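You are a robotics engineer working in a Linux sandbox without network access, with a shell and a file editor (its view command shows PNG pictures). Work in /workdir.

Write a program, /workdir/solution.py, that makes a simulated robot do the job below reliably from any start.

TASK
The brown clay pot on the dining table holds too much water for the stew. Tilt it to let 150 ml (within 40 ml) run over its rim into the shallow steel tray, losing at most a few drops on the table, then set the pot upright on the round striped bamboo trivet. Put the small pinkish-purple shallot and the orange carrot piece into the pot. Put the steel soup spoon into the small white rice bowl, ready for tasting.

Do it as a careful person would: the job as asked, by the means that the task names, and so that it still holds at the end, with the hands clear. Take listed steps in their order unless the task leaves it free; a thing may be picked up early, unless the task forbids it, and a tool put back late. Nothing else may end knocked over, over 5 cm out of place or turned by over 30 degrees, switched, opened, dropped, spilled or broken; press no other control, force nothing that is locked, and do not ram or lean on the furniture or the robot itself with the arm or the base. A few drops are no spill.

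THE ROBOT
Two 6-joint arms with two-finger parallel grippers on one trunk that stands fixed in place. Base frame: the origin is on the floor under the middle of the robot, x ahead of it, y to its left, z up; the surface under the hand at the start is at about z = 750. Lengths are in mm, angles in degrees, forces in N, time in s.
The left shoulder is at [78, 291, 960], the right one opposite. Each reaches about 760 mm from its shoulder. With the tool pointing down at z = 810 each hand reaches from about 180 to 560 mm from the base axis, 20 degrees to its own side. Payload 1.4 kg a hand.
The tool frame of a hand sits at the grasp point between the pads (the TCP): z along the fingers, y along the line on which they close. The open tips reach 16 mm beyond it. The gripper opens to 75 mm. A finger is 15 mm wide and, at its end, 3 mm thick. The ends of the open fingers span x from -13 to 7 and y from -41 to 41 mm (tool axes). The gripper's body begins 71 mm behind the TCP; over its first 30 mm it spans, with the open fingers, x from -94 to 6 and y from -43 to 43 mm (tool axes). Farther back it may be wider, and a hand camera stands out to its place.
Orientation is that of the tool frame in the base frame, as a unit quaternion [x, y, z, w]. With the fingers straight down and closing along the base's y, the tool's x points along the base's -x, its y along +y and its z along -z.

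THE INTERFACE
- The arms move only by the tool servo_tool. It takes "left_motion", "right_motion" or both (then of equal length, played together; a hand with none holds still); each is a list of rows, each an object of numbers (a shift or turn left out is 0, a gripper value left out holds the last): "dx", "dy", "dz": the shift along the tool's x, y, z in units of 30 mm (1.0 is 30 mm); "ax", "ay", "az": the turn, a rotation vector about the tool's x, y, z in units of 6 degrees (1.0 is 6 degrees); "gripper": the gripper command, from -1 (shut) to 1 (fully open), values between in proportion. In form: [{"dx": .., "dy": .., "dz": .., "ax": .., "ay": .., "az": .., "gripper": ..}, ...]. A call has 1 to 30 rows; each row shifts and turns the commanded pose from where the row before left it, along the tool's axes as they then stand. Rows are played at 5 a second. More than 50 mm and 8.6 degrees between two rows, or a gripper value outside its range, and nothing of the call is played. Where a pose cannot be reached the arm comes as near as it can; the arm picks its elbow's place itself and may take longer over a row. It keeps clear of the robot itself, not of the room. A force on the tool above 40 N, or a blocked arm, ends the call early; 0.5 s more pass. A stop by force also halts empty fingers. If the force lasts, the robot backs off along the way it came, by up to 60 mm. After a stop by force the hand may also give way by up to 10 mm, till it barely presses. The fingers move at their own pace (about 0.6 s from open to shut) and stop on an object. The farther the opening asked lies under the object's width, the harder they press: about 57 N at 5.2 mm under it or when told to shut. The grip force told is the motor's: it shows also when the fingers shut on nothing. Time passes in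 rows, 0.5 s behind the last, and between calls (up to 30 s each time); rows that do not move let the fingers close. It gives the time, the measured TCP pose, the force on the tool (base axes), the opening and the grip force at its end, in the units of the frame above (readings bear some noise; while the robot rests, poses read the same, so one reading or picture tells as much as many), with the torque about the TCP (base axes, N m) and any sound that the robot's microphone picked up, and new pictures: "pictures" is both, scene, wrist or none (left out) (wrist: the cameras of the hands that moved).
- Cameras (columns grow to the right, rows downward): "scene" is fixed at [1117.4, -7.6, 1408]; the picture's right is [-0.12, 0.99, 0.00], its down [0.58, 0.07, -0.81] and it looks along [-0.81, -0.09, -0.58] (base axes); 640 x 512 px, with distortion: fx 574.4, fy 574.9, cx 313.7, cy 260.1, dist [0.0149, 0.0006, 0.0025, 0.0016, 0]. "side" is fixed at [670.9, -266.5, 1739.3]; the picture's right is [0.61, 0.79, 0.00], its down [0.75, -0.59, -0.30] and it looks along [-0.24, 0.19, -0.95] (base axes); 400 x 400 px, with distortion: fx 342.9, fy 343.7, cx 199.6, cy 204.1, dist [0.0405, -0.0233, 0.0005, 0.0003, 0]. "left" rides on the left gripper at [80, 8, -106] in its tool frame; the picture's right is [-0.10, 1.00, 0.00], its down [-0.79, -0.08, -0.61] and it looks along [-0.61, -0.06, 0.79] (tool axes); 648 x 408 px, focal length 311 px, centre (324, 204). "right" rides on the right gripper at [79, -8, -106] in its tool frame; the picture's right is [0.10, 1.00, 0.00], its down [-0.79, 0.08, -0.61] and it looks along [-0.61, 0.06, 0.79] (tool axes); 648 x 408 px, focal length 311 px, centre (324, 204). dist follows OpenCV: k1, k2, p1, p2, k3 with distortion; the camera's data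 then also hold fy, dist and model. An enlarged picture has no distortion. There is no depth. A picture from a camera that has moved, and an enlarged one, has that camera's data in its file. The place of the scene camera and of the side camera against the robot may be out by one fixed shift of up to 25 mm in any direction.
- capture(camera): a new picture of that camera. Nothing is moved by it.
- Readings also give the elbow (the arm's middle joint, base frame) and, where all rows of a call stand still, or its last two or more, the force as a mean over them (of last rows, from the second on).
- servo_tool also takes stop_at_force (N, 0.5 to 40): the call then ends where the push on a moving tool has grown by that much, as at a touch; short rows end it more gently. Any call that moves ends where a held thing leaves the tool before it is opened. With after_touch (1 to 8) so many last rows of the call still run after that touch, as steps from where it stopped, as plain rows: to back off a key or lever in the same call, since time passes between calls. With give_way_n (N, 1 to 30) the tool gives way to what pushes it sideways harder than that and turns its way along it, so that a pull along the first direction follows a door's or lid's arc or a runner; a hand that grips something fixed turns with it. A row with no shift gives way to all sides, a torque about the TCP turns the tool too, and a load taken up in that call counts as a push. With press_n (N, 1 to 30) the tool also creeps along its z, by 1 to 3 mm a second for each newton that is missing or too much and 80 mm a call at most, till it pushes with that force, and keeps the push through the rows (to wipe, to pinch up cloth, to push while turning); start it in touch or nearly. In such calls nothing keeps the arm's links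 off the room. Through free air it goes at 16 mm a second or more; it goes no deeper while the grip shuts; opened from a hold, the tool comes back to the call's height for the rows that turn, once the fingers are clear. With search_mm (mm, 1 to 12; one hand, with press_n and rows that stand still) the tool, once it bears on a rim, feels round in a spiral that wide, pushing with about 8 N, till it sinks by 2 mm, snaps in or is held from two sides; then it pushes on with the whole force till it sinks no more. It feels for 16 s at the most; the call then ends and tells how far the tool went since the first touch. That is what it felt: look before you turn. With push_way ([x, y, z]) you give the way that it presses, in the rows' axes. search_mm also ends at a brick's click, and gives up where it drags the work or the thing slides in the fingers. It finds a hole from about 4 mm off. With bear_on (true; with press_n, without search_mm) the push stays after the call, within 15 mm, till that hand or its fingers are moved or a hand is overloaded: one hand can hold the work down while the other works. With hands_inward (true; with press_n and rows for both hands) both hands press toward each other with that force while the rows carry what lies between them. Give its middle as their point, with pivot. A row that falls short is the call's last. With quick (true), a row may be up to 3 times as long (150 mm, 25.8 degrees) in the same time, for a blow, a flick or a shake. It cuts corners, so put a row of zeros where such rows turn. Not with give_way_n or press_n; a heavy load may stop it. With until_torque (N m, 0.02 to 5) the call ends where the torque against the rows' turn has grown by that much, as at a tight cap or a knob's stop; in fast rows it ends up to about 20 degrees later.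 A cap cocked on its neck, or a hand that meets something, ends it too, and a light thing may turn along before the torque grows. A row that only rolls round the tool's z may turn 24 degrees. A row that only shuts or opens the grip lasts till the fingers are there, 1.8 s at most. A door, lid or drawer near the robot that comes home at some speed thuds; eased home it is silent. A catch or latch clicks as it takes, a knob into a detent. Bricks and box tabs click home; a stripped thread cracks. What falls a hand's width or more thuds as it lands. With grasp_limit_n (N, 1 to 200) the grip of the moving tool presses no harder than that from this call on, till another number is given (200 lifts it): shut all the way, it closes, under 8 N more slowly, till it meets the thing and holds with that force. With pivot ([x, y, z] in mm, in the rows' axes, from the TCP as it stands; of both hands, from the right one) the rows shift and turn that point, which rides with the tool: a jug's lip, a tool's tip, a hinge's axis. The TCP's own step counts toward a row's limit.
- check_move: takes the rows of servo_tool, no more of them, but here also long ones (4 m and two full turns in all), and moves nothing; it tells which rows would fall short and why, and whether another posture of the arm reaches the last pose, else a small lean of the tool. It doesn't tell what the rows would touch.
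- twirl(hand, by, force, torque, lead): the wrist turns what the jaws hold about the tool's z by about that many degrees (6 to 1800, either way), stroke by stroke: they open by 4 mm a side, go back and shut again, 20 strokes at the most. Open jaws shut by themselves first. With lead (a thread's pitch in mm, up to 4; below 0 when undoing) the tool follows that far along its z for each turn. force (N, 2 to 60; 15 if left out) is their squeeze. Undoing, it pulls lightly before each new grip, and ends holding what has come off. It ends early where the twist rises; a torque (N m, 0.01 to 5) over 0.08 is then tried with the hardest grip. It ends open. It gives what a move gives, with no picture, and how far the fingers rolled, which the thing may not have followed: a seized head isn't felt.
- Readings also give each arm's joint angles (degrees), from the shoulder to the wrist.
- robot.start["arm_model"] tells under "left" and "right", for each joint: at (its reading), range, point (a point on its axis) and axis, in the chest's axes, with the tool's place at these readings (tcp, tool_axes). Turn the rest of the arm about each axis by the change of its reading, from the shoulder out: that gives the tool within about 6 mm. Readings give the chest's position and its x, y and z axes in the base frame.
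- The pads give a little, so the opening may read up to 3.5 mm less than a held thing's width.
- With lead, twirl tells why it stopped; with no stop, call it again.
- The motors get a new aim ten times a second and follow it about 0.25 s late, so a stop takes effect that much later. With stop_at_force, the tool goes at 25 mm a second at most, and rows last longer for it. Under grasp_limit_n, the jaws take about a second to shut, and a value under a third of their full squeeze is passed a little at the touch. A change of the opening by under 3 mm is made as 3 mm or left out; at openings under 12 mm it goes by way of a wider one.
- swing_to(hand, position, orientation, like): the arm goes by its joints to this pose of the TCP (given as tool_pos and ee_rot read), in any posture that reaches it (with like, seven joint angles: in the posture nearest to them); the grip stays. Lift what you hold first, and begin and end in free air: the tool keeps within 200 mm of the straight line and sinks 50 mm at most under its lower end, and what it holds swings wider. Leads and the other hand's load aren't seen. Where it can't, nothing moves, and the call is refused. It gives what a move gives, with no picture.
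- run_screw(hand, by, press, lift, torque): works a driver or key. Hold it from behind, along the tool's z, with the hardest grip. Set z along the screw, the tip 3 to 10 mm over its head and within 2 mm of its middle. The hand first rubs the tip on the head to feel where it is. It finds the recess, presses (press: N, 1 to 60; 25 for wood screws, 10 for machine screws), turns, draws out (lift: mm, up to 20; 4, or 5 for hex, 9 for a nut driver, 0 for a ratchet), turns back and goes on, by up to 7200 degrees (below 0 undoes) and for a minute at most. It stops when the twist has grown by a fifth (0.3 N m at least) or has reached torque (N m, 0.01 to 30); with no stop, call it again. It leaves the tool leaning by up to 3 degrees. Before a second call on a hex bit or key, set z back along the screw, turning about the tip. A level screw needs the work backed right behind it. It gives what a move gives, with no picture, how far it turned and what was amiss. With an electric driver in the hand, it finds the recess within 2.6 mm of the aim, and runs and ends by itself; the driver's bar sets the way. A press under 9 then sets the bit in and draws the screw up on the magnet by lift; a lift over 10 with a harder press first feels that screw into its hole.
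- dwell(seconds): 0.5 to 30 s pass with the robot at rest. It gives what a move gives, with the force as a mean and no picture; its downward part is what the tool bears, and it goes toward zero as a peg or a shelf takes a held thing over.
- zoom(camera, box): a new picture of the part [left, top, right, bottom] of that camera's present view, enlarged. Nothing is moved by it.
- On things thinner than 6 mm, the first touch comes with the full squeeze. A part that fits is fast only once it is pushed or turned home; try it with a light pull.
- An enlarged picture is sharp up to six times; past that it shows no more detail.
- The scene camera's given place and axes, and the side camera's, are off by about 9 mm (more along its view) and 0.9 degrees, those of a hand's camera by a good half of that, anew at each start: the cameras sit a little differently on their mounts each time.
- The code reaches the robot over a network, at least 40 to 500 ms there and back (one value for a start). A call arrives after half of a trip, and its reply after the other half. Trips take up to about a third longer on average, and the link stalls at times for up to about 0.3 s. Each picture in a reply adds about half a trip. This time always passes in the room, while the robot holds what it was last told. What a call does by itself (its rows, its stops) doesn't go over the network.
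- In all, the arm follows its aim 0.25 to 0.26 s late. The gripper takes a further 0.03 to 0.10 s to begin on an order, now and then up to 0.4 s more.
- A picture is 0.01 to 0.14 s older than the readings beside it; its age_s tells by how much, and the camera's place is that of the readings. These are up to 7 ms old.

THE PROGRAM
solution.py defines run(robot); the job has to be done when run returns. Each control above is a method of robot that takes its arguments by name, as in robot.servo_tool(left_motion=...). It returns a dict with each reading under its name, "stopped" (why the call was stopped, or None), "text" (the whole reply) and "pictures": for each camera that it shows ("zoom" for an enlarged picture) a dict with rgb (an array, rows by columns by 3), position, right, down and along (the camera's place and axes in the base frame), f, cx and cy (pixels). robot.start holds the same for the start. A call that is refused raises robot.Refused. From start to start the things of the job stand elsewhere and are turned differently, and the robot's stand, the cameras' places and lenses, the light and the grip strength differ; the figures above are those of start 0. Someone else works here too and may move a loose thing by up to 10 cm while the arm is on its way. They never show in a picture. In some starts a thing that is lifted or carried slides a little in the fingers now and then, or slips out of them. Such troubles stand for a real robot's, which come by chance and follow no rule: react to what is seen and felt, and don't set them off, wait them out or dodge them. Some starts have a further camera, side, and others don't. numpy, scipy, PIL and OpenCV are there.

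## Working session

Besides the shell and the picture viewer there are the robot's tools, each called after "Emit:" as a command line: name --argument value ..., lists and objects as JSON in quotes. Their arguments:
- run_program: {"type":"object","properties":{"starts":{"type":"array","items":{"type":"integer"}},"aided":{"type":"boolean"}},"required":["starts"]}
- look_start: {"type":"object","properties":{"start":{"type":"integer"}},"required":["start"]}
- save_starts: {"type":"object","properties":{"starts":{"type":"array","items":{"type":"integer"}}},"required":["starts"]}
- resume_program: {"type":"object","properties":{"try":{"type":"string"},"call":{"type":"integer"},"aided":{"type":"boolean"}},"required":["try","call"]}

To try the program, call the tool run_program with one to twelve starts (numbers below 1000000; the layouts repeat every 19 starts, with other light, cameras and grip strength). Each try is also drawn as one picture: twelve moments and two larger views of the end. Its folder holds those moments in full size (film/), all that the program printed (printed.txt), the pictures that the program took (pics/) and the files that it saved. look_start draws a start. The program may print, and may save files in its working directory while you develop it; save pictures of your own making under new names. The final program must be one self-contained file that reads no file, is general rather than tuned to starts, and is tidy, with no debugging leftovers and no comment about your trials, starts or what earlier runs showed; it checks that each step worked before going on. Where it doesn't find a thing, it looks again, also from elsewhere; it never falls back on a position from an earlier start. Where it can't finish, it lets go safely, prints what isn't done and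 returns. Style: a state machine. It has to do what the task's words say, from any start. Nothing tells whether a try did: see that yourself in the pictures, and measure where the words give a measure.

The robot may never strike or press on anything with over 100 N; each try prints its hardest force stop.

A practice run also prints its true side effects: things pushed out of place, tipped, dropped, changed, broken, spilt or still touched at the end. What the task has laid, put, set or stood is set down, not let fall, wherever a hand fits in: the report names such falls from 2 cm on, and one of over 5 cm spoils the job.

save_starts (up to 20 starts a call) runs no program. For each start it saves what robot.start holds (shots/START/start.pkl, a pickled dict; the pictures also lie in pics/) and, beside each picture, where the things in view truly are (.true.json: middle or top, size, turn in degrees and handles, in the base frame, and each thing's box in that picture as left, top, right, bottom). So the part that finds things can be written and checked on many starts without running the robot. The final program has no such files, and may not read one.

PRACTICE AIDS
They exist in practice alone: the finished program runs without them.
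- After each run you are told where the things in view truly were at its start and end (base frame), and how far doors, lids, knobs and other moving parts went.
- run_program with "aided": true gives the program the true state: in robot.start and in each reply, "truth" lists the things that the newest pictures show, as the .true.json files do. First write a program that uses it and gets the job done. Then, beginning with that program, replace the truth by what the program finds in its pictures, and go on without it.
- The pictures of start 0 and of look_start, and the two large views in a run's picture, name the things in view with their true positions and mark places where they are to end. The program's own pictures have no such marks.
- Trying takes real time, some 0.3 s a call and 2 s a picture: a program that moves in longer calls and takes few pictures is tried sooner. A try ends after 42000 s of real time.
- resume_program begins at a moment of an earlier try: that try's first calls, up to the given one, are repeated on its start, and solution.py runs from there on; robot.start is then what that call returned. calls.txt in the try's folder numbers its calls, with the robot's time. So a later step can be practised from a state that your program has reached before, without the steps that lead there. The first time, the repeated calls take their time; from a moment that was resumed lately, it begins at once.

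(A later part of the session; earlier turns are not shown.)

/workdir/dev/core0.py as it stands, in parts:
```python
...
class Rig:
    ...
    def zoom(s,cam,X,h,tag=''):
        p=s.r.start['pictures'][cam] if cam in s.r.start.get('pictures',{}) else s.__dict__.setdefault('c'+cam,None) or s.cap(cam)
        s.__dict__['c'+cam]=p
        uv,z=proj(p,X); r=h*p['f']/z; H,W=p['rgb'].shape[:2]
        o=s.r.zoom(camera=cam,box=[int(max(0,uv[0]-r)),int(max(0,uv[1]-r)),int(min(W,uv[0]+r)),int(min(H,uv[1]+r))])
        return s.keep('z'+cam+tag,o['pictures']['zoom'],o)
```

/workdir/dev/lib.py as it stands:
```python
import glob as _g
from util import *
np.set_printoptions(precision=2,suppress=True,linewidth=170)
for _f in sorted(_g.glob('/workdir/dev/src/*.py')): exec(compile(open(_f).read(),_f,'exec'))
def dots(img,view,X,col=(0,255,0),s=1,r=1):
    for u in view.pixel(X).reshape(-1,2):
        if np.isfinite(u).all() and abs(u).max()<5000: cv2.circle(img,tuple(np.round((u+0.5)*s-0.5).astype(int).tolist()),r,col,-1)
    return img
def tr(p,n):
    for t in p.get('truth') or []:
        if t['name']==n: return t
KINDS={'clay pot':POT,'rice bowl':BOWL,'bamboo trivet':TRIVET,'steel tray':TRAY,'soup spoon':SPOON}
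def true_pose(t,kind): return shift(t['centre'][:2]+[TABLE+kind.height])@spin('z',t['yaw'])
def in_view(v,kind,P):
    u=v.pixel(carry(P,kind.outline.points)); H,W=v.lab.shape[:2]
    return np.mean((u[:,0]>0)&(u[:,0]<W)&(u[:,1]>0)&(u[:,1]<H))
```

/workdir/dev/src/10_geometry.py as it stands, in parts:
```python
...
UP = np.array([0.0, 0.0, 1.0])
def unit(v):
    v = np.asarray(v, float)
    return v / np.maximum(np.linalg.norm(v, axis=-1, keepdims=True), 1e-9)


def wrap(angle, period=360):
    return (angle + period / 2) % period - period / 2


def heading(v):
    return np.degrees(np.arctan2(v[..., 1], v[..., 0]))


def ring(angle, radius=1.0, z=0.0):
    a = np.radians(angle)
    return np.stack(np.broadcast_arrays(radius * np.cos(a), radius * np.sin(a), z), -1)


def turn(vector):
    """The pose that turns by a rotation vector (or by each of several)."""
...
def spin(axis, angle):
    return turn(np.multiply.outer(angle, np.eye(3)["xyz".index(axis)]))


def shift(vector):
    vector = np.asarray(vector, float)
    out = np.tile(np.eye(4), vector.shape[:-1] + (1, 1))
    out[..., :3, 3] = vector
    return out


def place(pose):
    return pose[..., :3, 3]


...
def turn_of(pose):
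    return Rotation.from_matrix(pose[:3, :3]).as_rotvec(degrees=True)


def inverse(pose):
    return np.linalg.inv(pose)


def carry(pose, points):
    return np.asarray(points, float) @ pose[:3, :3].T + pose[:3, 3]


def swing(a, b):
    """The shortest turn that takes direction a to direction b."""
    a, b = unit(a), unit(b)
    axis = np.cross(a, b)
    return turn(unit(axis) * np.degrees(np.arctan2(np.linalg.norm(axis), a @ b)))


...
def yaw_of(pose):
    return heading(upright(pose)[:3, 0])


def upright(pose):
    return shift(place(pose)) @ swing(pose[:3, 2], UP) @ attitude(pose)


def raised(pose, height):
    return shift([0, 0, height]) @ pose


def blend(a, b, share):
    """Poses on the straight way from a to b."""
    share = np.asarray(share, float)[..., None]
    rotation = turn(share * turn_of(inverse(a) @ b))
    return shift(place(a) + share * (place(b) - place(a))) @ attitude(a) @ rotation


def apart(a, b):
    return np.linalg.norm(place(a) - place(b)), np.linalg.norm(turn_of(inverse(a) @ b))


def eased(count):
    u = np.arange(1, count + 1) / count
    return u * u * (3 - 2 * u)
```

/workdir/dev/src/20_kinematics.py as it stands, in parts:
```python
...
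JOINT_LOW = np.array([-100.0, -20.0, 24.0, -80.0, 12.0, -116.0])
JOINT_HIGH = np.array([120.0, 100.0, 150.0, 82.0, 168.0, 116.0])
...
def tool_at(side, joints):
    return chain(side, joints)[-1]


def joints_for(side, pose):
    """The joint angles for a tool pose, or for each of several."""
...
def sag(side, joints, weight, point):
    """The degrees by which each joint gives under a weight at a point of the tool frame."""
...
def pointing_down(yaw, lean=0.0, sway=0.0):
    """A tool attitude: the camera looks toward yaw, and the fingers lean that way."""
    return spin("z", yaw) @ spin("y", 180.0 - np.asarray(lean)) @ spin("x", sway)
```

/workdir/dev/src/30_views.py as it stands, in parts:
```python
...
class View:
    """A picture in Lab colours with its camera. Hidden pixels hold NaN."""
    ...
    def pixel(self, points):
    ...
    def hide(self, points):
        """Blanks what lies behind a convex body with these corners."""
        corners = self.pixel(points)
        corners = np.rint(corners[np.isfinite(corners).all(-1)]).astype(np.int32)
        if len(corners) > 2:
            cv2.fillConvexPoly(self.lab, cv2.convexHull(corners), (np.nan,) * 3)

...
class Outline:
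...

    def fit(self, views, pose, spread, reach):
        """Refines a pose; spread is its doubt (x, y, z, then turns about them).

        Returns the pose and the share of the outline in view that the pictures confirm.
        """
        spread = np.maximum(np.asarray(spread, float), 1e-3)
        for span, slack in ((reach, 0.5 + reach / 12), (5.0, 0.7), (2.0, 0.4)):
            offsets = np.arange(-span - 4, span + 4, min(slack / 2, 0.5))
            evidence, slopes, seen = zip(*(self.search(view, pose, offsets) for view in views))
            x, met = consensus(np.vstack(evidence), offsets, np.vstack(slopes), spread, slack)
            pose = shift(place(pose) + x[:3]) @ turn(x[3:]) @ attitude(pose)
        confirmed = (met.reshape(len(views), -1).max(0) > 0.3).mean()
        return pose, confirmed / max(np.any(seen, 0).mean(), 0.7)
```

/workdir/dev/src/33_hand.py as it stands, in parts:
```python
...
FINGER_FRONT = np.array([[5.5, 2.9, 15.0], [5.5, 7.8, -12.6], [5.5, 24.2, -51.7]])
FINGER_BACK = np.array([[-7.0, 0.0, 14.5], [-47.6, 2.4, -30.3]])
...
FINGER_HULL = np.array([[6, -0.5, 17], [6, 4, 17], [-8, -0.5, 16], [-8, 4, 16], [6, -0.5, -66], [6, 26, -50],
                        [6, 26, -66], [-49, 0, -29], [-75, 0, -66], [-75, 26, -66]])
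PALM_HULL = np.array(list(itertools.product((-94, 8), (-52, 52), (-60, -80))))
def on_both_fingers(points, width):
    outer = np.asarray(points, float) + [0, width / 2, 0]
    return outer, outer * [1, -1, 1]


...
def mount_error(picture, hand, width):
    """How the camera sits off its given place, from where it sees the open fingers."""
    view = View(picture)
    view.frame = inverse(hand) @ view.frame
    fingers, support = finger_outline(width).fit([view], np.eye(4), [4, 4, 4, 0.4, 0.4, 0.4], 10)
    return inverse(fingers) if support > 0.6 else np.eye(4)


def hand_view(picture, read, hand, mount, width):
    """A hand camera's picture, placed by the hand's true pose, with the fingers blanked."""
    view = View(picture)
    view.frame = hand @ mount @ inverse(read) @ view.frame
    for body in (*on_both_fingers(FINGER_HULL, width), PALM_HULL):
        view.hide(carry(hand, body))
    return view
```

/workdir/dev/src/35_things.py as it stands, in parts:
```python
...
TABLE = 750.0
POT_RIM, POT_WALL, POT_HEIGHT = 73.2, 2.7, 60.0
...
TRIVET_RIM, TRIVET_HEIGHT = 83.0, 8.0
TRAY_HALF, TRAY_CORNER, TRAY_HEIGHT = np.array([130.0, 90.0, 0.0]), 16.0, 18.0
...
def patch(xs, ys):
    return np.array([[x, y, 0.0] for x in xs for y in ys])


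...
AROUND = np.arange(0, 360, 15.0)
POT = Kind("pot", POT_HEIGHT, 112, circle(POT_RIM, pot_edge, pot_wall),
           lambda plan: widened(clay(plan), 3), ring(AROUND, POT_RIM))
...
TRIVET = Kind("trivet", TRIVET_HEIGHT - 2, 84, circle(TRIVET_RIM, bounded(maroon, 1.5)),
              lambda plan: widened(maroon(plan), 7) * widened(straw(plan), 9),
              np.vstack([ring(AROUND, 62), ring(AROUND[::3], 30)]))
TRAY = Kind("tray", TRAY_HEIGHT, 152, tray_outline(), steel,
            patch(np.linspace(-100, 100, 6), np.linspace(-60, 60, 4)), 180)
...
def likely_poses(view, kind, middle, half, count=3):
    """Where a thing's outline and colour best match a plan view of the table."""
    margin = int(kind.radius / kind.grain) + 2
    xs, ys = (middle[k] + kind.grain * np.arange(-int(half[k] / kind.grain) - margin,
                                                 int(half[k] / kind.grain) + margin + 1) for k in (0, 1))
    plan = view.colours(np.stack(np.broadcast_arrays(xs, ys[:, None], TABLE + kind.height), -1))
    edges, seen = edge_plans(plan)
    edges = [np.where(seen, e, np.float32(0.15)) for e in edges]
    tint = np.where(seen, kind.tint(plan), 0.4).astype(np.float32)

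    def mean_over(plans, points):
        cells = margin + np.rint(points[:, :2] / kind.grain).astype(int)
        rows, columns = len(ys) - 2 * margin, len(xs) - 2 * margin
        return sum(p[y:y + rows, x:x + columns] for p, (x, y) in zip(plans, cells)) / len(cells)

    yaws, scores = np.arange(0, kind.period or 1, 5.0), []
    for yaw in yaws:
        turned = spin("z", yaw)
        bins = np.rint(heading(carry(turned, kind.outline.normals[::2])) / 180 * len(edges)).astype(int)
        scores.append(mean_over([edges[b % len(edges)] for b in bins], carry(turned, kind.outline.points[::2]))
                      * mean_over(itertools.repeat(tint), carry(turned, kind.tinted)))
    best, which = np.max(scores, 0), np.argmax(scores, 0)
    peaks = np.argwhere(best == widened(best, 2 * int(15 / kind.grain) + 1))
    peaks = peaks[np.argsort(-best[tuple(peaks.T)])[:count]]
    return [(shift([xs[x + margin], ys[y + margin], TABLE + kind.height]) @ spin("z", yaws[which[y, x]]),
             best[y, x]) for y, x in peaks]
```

View /workdir/view/a.png

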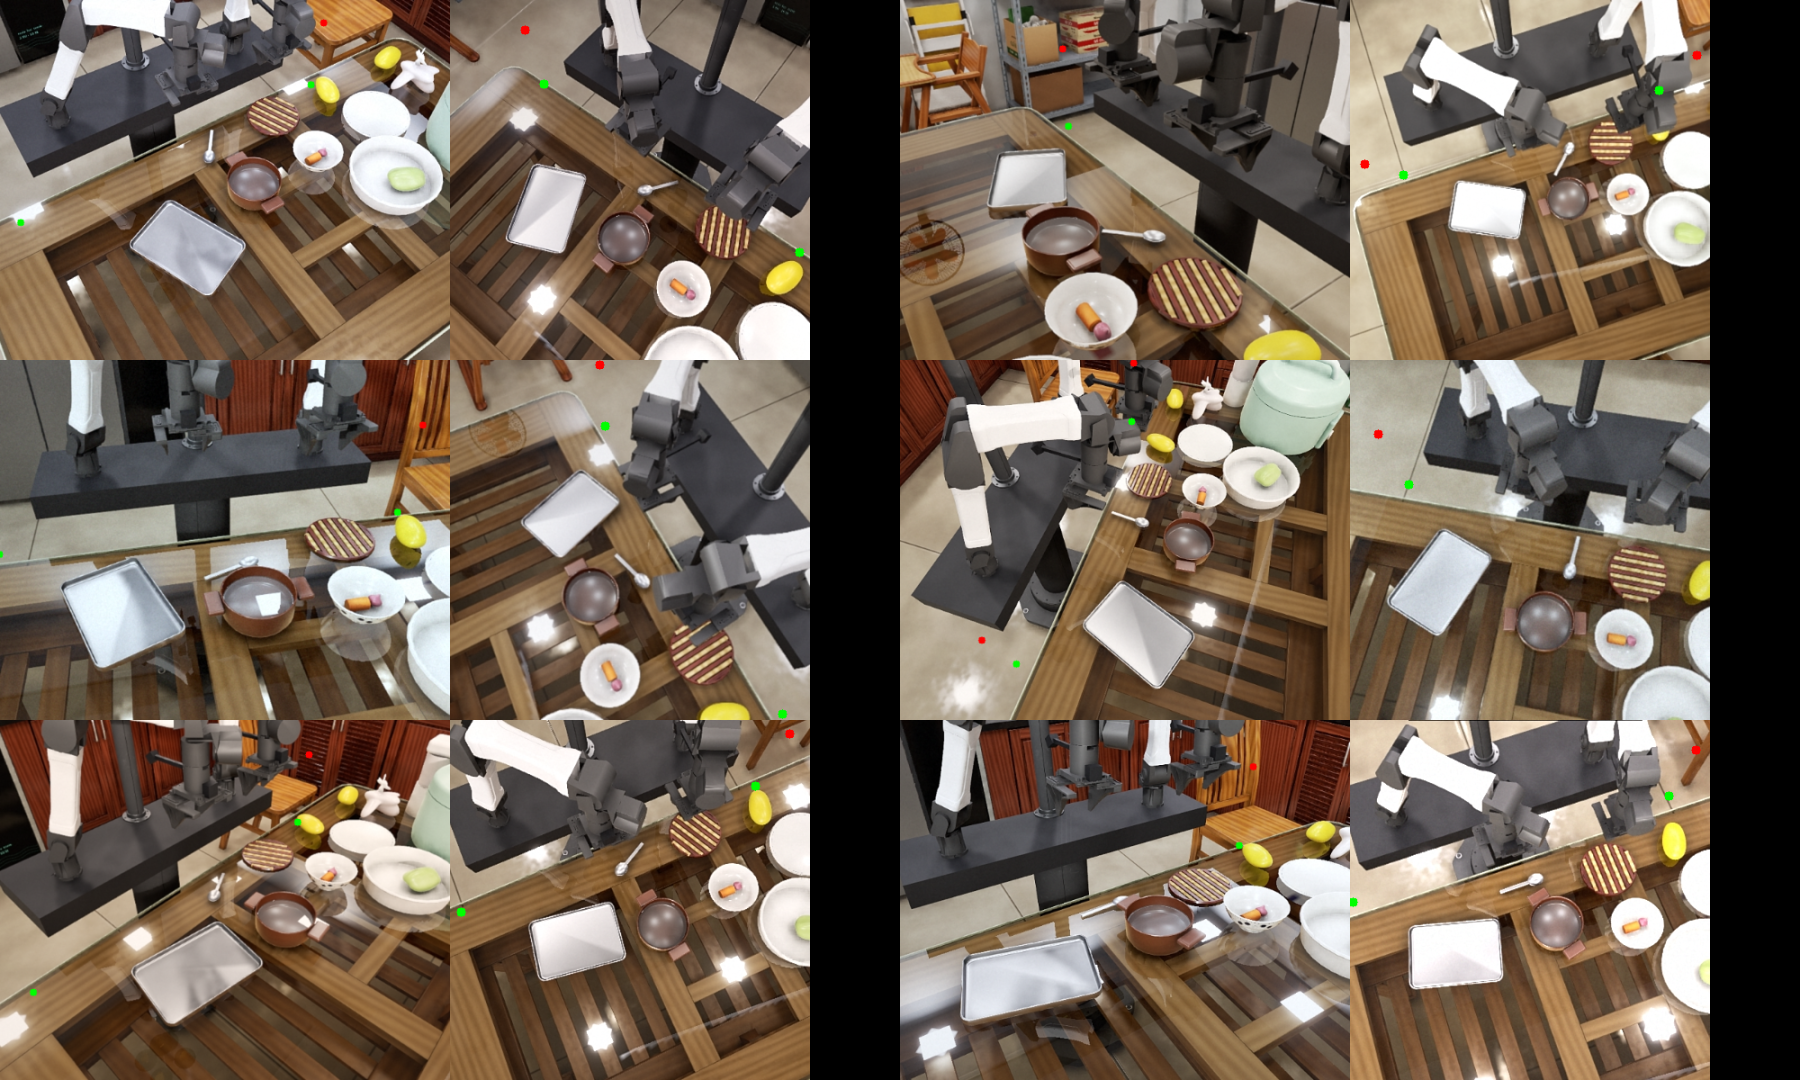

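```bash
cd /workdir/dev; python3 - <<'E'
import re
s=open('src/30_views.py').read()
s=s.replace('def fit(self, views, pose, spread, reach):','def fit(self, views, pose, spread, reach, least=0.7):')
s=s.replace('max(np.any(seen, 0).mean(), 0.7)','max(np.any(seen, 0).mean(), least)')
s=s.replace('''        Returns the pose and the share of the outline in view that the pictures confirm.
''','''        Returns the pose and the share of the outline in view that the pictures
        confirm, where at least the share given is taken to be in view.
''')
open('src/30_views.py','w').write(s)
s=open('src/33_hand.py').read()
i=s.index('def hand_view'); hv=s[i:]; s=s[:i].rstrip()+'\n'
open('src/33_hand.py','w').write(s)
open('lib.py','a').write(hv)
s=open('src/35_things.py').read()
s=s.replace('''xs, ys[:, None], TABLE + kind.height), -1))''','''xs, ys[:, None], middle[2]), -1))''').replace('ys[y + margin], TABLE + kind.height])','ys[y + margin], middle[2]])')
s=s.replace('best match a plan view of the table.','best match a plan view at the height of middle.')
s+='''

def best_match(view, kind, middle, half, spread, reach, count=3):
    """The likeliest pose of a thing in a picture, and the support for it."""
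    best = None, 0.0, 0.0
    for rough, score in likely_poses(view, kind, middle, half, count):
        if score > max(best[1] * best[2], 0.1):
            pose, support = kind.outline.fit([view], rough, spread, reach)
            best = max(best, (pose, support, score), key=lambda match: match[1] * match[2])
    return best
'''
open('src/35_things.py','w').write(s)
E
cat > src/40_arm.py <<'E'
# ----------------------------------------------------------------------------
# Moving a soft arm, and knowing where its hand truly is.
# ----------------------------------------------------------------------------

FULL_OPENING = 75.0
FRICTION = np.array([0.2, 0.65, 0.45, 0.3, 0.33, 0.35])      # degrees by which a joint trails
NOMINAL_JOINTS = np.array([0.0, 28.0, 113.0, 39.0, 90.0, 0.0])
PARKED_JOINTS = np.array([-50.0, 0.0, 100.0, 70.0, 90.0, 0.0])
NO_LOAD = (0.0, np.zeros(3))

# The error of the readings: an offset of each joint, then a shift of the tool.
ERROR_SPREAD = np.array([0.5, 0.5, 0.4, 2.8, 2.0, 2.0, 1.0, 1.0, 1.5])
ERROR_WANDER = np.array([0.0, 0.1, 0.1, 0.5, 0.5, 0.3, 0.0, 0.0, 1.5])


class Trouble(Exception):
    """A step did not work out."""


def steps_for(poses, pace, turn_pace):
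    """How many eased rows a way takes at no more than these mm and degrees a row."""
    lengths = np.array([apart(a, b) for a, b in zip(poses, poses[1:])]) * (len(poses) - 1)
    return max(2, int(np.ceil(1.5 * (lengths / [pace, turn_pace]).max())))


class Arm:
    def __init__(self, robot, side):
        self.robot, self.side = robot, side
        self.note(robot.start)
        self.aim = self.read
        self.trim = np.zeros(6)
        self.load = NO_LOAD
        self.error, self.doubt = np.zeros(9), np.diag(ERROR_SPREAD ** 2)
        picture = robot.start["pictures"][side]
        self.eye = mount_error(picture, self.read, self.width) @ inverse(self.read) @ View(picture).frame

    def note(self, reply):
        self.read = shift(reply[self.side + "_tool_pos"])
        self.read[:3, :3] = Rotation.from_quat(reply[self.side + "_ee_rot"]).as_matrix()
        self.joints = joints_for(self.side, self.read)
        self.width = reply[self.side + "_width"]

    def drift(self, error):
        nominal = place(tool_at(self.side, [NOMINAL_JOINTS, NOMINAL_JOINTS + error[:6]]))
        return shift(error[6:] + nominal[0] - nominal[1])

    def hand_with(self, error):
        return self.drift(error) @ tool_at(self.side, self.joints + error[:6])

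    @property
    def hand(self):
        return self.hand_with(self.error)

    def readings_for(self, poses):
        return joints_for(self.side, inverse(self.drift(self.error)) @ poses) - self.error[:6]

    def leeway(self, poses):
        joints = self.readings_for(poses)
        return np.minimum(joints - JOINT_LOW, JOINT_HIGH - joints).min(-1)

    def effort(self, poses):
        return np.abs(self.readings_for(poses) - self.joints).max(-1)

    def unsettle(self, amount):
        self.doubt = self.doubt + amount * np.diag(ERROR_WANDER ** 2)

    def align(self, pose, normal, height):
        """Learns from a thing's true normal and height; pose is where it seems to be.

        Returns the thing's pose as it seems afterwards.
        """
        relative = inverse(self.hand) @ pose

        def misfit(error):
            seen = self.hand_with(error) @ relative
            return np.r_[np.degrees(seen[:2, 2] - normal[:2]), seen[2, 3] - height]

        now = misfit(self.error)
        slopes = np.column_stack([(misfit(self.error + nudge) - now) * 100 for nudge in np.eye(9) / 100])
        expected = np.linalg.inv(slopes @ self.doubt @ slopes.T + np.diag([0.35, 0.35, 1.2]) ** 2)
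        note('align', self.side, now, round(now @ expected @ now, 1))  #DEV
        if now @ expected @ now < 40:
            gain = self.doubt @ slopes.T @ expected
            self.error = self.error - gain @ now
            self.doubt = self.doubt - gain @ slopes @ self.doubt
        else:
            self.unsettle(3.0)
        return self.hand @ relative

    def view(self):
        """A new picture from the hand's camera, with the fingers blanked."""
        view, hand = View(self.robot.capture(camera=self.side)["pictures"][self.side]), self.hand
        view.frame = hand @ self.eye
        for body in (*on_both_fingers(FINGER_HULL, self.width), PALM_HULL):
            view.hide(carry(hand, body))
        return view

    def play(self, rows, **options):
        for first in range(0, len(rows), 30):
            reply = self.robot.servo_tool(**{self.side + "_motion": rows[first:first + 30]}, **options)
            self.note(reply)
            if reply["stopped"]:
                self.rebase()
                raise Trouble(f"the {self.side} arm was stopped: {reply['stopped']}")

    def rebase(self):
        self.aim = tool_at(self.side, self.joints - sag(self.side, self.joints, *self.load) + self.trim)

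    def follow(self, poses, loads=None, opening=None, touching=False):
        """Takes the hand through poses, a row each, leading by what friction and load cost."""
        wanted = self.readings_for(np.asarray(poses))
        loads = loads or [self.load] * len(wanted)
        sags = sag(self.side, wanted, *map(np.array, zip(*loads)))
        lead = joints_for(self.side, self.aim) - self.joints + sag(self.side, self.joints, *self.load)
        steps, leads = np.diff(wanted, axis=0, prepend=[self.joints]), []
        for step in steps:
            lead = np.clip(lead + 3 * step, self.trim - FRICTION, self.trim + FRICTION)
            leads.append(lead)
        rows = []
        for aim in tool_at(self.side, wanted - sags + leads):
            distance, angle = apart(self.aim, aim)
            parts = int(max(distance / 49, angle / 8.4)) + 1
            for part in blend(self.aim, aim, np.arange(1, parts + 1) / parts):
                change, self.aim = inverse(self.aim) @ part, part
                rows.append(dict(zip(("dx", "dy", "dz", "ax", "ay", "az"),
                                     np.r_[place(change) / 30, turn_of(change) / 6].tolist())))
        if opening is not None:
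            rows[0]["gripper"] = 2 * opening / FULL_OPENING - 1
        self.load = loads[-1]
        self.unsettle(min(np.abs(steps.sum(0)).max() / 40, 1.5) + 0.05)
        self.play(rows)
        short = wanted[-1] - self.joints
        note('moved', self.side, len(rows), 'short', short, 'miss', place(poses[-1]) - place(self.hand), 'q', self.joints.round())  #DEV
        if np.abs(short).max() > (8.0 if touching else 3.0):
            self.rebase()
            raise Trouble(f"the {self.side} hand did not get where it was sent")
        if not touching:
            self.trim = np.clip(self.trim + 0.6 * short, -2.5, 2.5)

    def line(self, goal, pace=25.0, **options):
        start = self.hand
        self.follow(blend(start, goal, eased(steps_for([start, goal], pace, 6.0))), **options)

    def travel(self, goal, **options):
        """Goes to a pose by way of the joints, in an arch that clears the things on the table."""
        if self.leeway(goal) < 0:
            raise Trouble(f"the {self.side} hand cannot reach that far")
        start = self.hand
        first, last = joints_for(self.side, np.array([start, goal]))
        arch = np.clip(880 - min(start[2, 3], goal[2, 3]), 0, apart(start, goal)[0] / 4)

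        def way(share):
            poses = tool_at(self.side, first + share[:, None] * (last - first))
            poses[:, 2, 3] = start[2, 3] + share * (goal - start)[2, 3] + arch * np.sin(np.pi * share)
            return poses

        self.follow(way(eased(steps_for(way(np.linspace(0, 1, 9)), 48.0, 8.0))), **options)

    def park(self):
        goal = tool_at(self.side, PARKED_JOINTS)
        if apart(self.hand, goal)[0] > 60:
            self.travel(goal)

    def grip(self, *openings, force=None):
        options = {} if force is None else {"grasp_limit_n": force}
        self.play([{"gripper": 2 * opening / FULL_OPENING - 1} for opening in openings], **options)


class FixedCamera:
    """A camera in the room. Its given place is corrected from what it sees."""

    def __init__(self, robot, name):
        self.robot, self.name = robot, name
        self.given = View(robot.start["pictures"][name])
        self.correction = np.eye(4)
        self.levelled = False

    def corrected(self, picture):
        view = View(picture)
        view.frame = self.correction @ view.frame
        return view

    def view(self):
        return self.corrected(self.robot.capture(camera=self.name)["pictures"][self.name])

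    def close_up(self, point, radius):
        """An enlarged picture around a point; None if the point is out of view."""
        point = carry(inverse(self.correction), point)
        middle, size = self.given.pixel(point), np.array(self.given.lab.shape[1::-1])
        if not (np.all(middle > 0) and np.all(middle < size)):
            return None
        half = radius * self.given.focal[0] / np.linalg.norm(point - place(self.given.frame))
        box = np.r_[np.maximum(middle - half, 0), np.minimum(middle + half, size)].astype(int).tolist()
        return self.corrected(self.robot.zoom(camera=self.name, box=box)["pictures"]["zoom"])

    def level_by(self, seen, height):
        """Learns from a thing that stands upright with its top at that height."""
        self.correction = shift(np.r_[seen[:2, 3], height]) @ swing(seen[:3, 2], UP) \
            @ shift(-place(seen)) @ self.correction
        self.levelled = True

    def tie(self, seen, known):
        """Agrees from now on with a hand on where things are."""
        self.correction = shift((place(known) - place(seen)) * [1, 1, 0]) @ self.correction
E
cat > src/50_plans.py <<'E'
# ----------------------------------------------------------------------------
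# Choosing grips and ways. Each plan rates many candidates and takes the best.
# ----------------------------------------------------------------------------

YAWS = np.arange(0, 360, 10.0)
ROBOT_FRONT = 120.0
STAND_OFF = 85.0            # how far behind a grip the hand stops to look
CARRY_HEIGHT = 33.0         # of the pot's foot over the table
TRAY_FLOOR, POUR_GAP = TABLE + 2.0, 4.0
RIM_GRIP_DEPTH, RIM_OPENING = 14.0, 34.0

# Bodies are rows of x, y, z and radius.
HAND_BODY = np.array([[80, 0, -106, 30], [45, 0, -125, 25], [-10, 35, -75, 18], [-10, -35, -75, 18],
                      [-78, 35, -75, 18], [-78, -35, -75, 18], [-44, 0, -170, 45]], float)
POT_BODY = np.vstack([np.c_[ring(AROUND, POT_OUTSIDE - POT_FOOT, POT_FOOT - POT_HEIGHT), AROUND * 0 + POT_FOOT],
                      np.c_[patch((-100, 100), (-22, 0, 22)) - 16 * UP, np.full(6, 8.0)]])
BOWL_INSIDE = np.array([[0, -50], [32, -50], [42, -44], [52, -33], [61, -18], [70, 0], [74, 0]], float)


def finger_body(width):
    line = np.linspace(0, 1, 4)[:, None]
    edges = [a + line * (b - a) for a, b in (FINGER_FRONT[:2], FINGER_FRONT[1:], FINGER_BACK)]
    points = np.vstack(on_both_fingers(np.vstack(edges), width))
    return np.c_[points, np.ones(len(points))]


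def spread_out(poses, body):
    return np.einsum("...ij,pj->...pi", poses[..., :3, :3], body[:, :3]) + place(poses)[..., None, :]


def clearance(poses, body, things):
    """How far a body stays from the robot's front and from things, taken as solid posts."""
    points = spread_out(poses, body)
    gaps = [points[..., 0] - ROBOT_FRONT]
    for kind, pose in things.items():
        local = carry(inverse(pose), points)
        if kind is TRAY:
            beside = (np.abs(local) - TRAY_HALF)[..., :2].max(-1)
        else:
            beside = np.hypot(local[..., 0], local[..., 1]) - kind.radius
        gaps.append(np.maximum(beside, local[..., 2]))
    return (np.min(gaps, 0) - body[:, 3]).min(-1)


def room_in_bowl(poses, body, bowl):
    local = carry(inverse(bowl), spread_out(poses, body))
    out = np.hypot(local[..., 0], local[..., 1])
    over = 0.7 * (local[..., 2] - np.interp(out, *BOWL_INSIDE.T))
    return (np.maximum(over, out - BOWL_INSIDE[-1, 0]) - body[:, 3]).min(-1)


def merit(margin, ample):
    """Near 0 for an ample margin, -1 for none, and far lower for a negative one."""
    share = np.asarray(margin) / ample
    return -np.maximum(1 - share, 0) ** 2 - 10.0 * (share < 0) + 0.02 * np.minimum(share, 2)


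FEASIBLE = -5.0


def backed(grip):
    return grip @ shift([0, 0, -STAND_OFF])


def reach_merit(arm, grips):
    return merit(np.minimum(arm.leeway(grips), arm.leeway(backed(grips))) - 2, 14)


def rim_grip(hand, lean):
    """The tool's pose in the pot's frame when it pinches the rim at +x."""
    leaning = pointing_down(90.0 * hand, lean)
    crossings = []
    for edge in (FINGER_FRONT[:2], FINGER_BACK):
        a, b = edge * [1, 0, 1]
        low, high = a @ leaning[2, :3], b @ leaning[2, :3]
        crossings.append(a + (b - a) * (RIM_GRIP_DEPTH - low) / (high - low))
    return shift([POT_RIM - 0.7, 0, 0]) @ leaning @ shift(-np.mean(crossings, 0))


def pouring(tray, direction, lip, tilt):
    """The pot's pose when it tilts toward a direction, with its foot just over the tray's floor."""
    gap = np.maximum(POUR_GAP, CARRY_HEIGHT - 2 - 95 * np.tan(np.radians(tilt)))
    over = shift([*tray[:2, 3], TRAY_FLOOR + POT_FOOT]) @ spin("z", direction)
    corner = np.array([POT_OUTSIDE - POT_FOOT, 0, POT_FOOT - POT_HEIGHT])
    return over @ shift(np.multiply.outer(gap, UP) - [12, 0, 0]) @ spin("y", tilt) @ shift(-corner) @ spin("z", -lip)


def lip_for(grip):
    return heading(-place(grip) + place(grip @ shift([0, 0, 0])) * 0)


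def pour_merits(arm, tray, grip, lip, things):
    hands = np.array([pouring(tray, YAWS, lip, tilt) @ grip for tilt in (0.0, 15.0, 28.0, 42.0)])
    along = np.cos(np.radians(YAWS - yaw_of(tray))) ** 2
    return (merit(arm.leeway(hands).min(0) - 4, 16) + merit(clearance(hands, HAND_BODY, things).min(0), 25)
            + POUR_WISH(along))


def POUR_WISH(along):
    return 0.0 * along


def standing(spot, base, yaws=YAWS):
    return shift([spot[0], spot[1], base + POT_HEIGHT]) @ spin("z", yaws)


def stand_merits(arm, pots, grip, things):
    """How well the pot can be set down in each of these poses, and the hand be drawn back."""
    hands = pots @ grip
    leeway = np.min([arm.leeway(pose) for pose in (hands, raised(hands, CARRY_HEIGHT), backed(hands))], 0)
    return (merit(leeway - 5, 12) + merit(clearance(pots, POT_BODY, things), 22)
            + merit(clearance(hands, HAND_BODY, things), 20))


def without(things, *kinds):
    return {kind: pose for kind, pose in things.items() if kind not in kinds}


def plan_pot_grip(arms, things, to_pour):
    """The arm, the rim grip in the pot's frame and the lip that suit what is still to do."""
    pot, others, plans = things[POT], without(things, POT), []
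    trivet = standing(place(things[TRIVET]), TABLE + TRIVET_HEIGHT)
    for arm, hand, lean in itertools.product(arms, (-1, 1), (20.0, 25.0, 30.0, 35.0)):
        pinch = rim_grip(hand, lean)
        pour = pour_merits(arm, things[TRAY], pinch, 180.0, others).max() if to_pour else 0.0
        if pour < FEASIBLE:
            continue
        for angle in np.r_[60:121:15, 240:301:15]:
            grip = spin("z", angle) @ pinch
            take = reach_merit(arm, pot @ grip) + merit(clearance(pot @ grip, HAND_BODY, others), 20)
            if take > FEASIBLE:
                stand = max(stand_merits(arm, trivet, grip, without(others, TRIVET)).max(), -1.5)
                wish = -0.015 * (lean - 20) - 0.005 * abs(wrap(angle - 90, 180))
                plans.append((take + pour + stand + wish, arm, grip, angle + 180.0))
    if not plans:
        raise Trouble("no hand can reach the pot and do the pouring")
    note('pot plan', max(p[0] for p in plans))  #DEV
    return max(plans, key=lambda plan: plan[0])[1:]


def plan_carry(arm, start, goal, grip, things):
    """A level way for the pot, bowed and turned as reach and the other things demand."""
    side = np.cross(UP, unit(place(goal) - place(start)))
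    turned = wrap(yaw_of(goal) - yaw_of(start))

    def way(share, bow, angle):
        straight = place(start) + np.outer(share, place(goal) - place(start))
        leaning = turn(np.outer(1 - share, turn_of(inverse(upright(start)) @ start)))
        return (shift(straight + np.outer(4 * share * (1 - share), bow * side))
                @ spin("z", yaw_of(start) + share * angle) @ leaning)

    def worth(choice):
        pots = way(np.linspace(0, 1, 21), *choice)
        hands = pots @ grip
        jump = np.abs(np.diff(arm.readings_for(hands), axis=0)).max()
        return (merit(arm.leeway(hands).min() - 2, 10) + merit(clearance(pots[2:-2], POT_BODY, things).min(), 25)
                + merit(clearance(hands, HAND_BODY, things).min(), 20) + merit(90 - jump, 60)
                - 0.002 * abs(choice[0]) - 0.001 * abs(choice[1]))

    best = max(itertools.product(np.arange(-120, 121, 20), (turned, turned - np.copysign(360, turned))), key=worth)
    note('carry', best, worth(best))  #DEV
    if worth(best) < FEASIBLE:
        raise Trouble("there is no free way for the pot")
    return way(eased(steps_for(way(np.linspace(0, 1, 9), *best), 30.0, 6.5) + 3), *best)
E
```

```text
(no output)
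```

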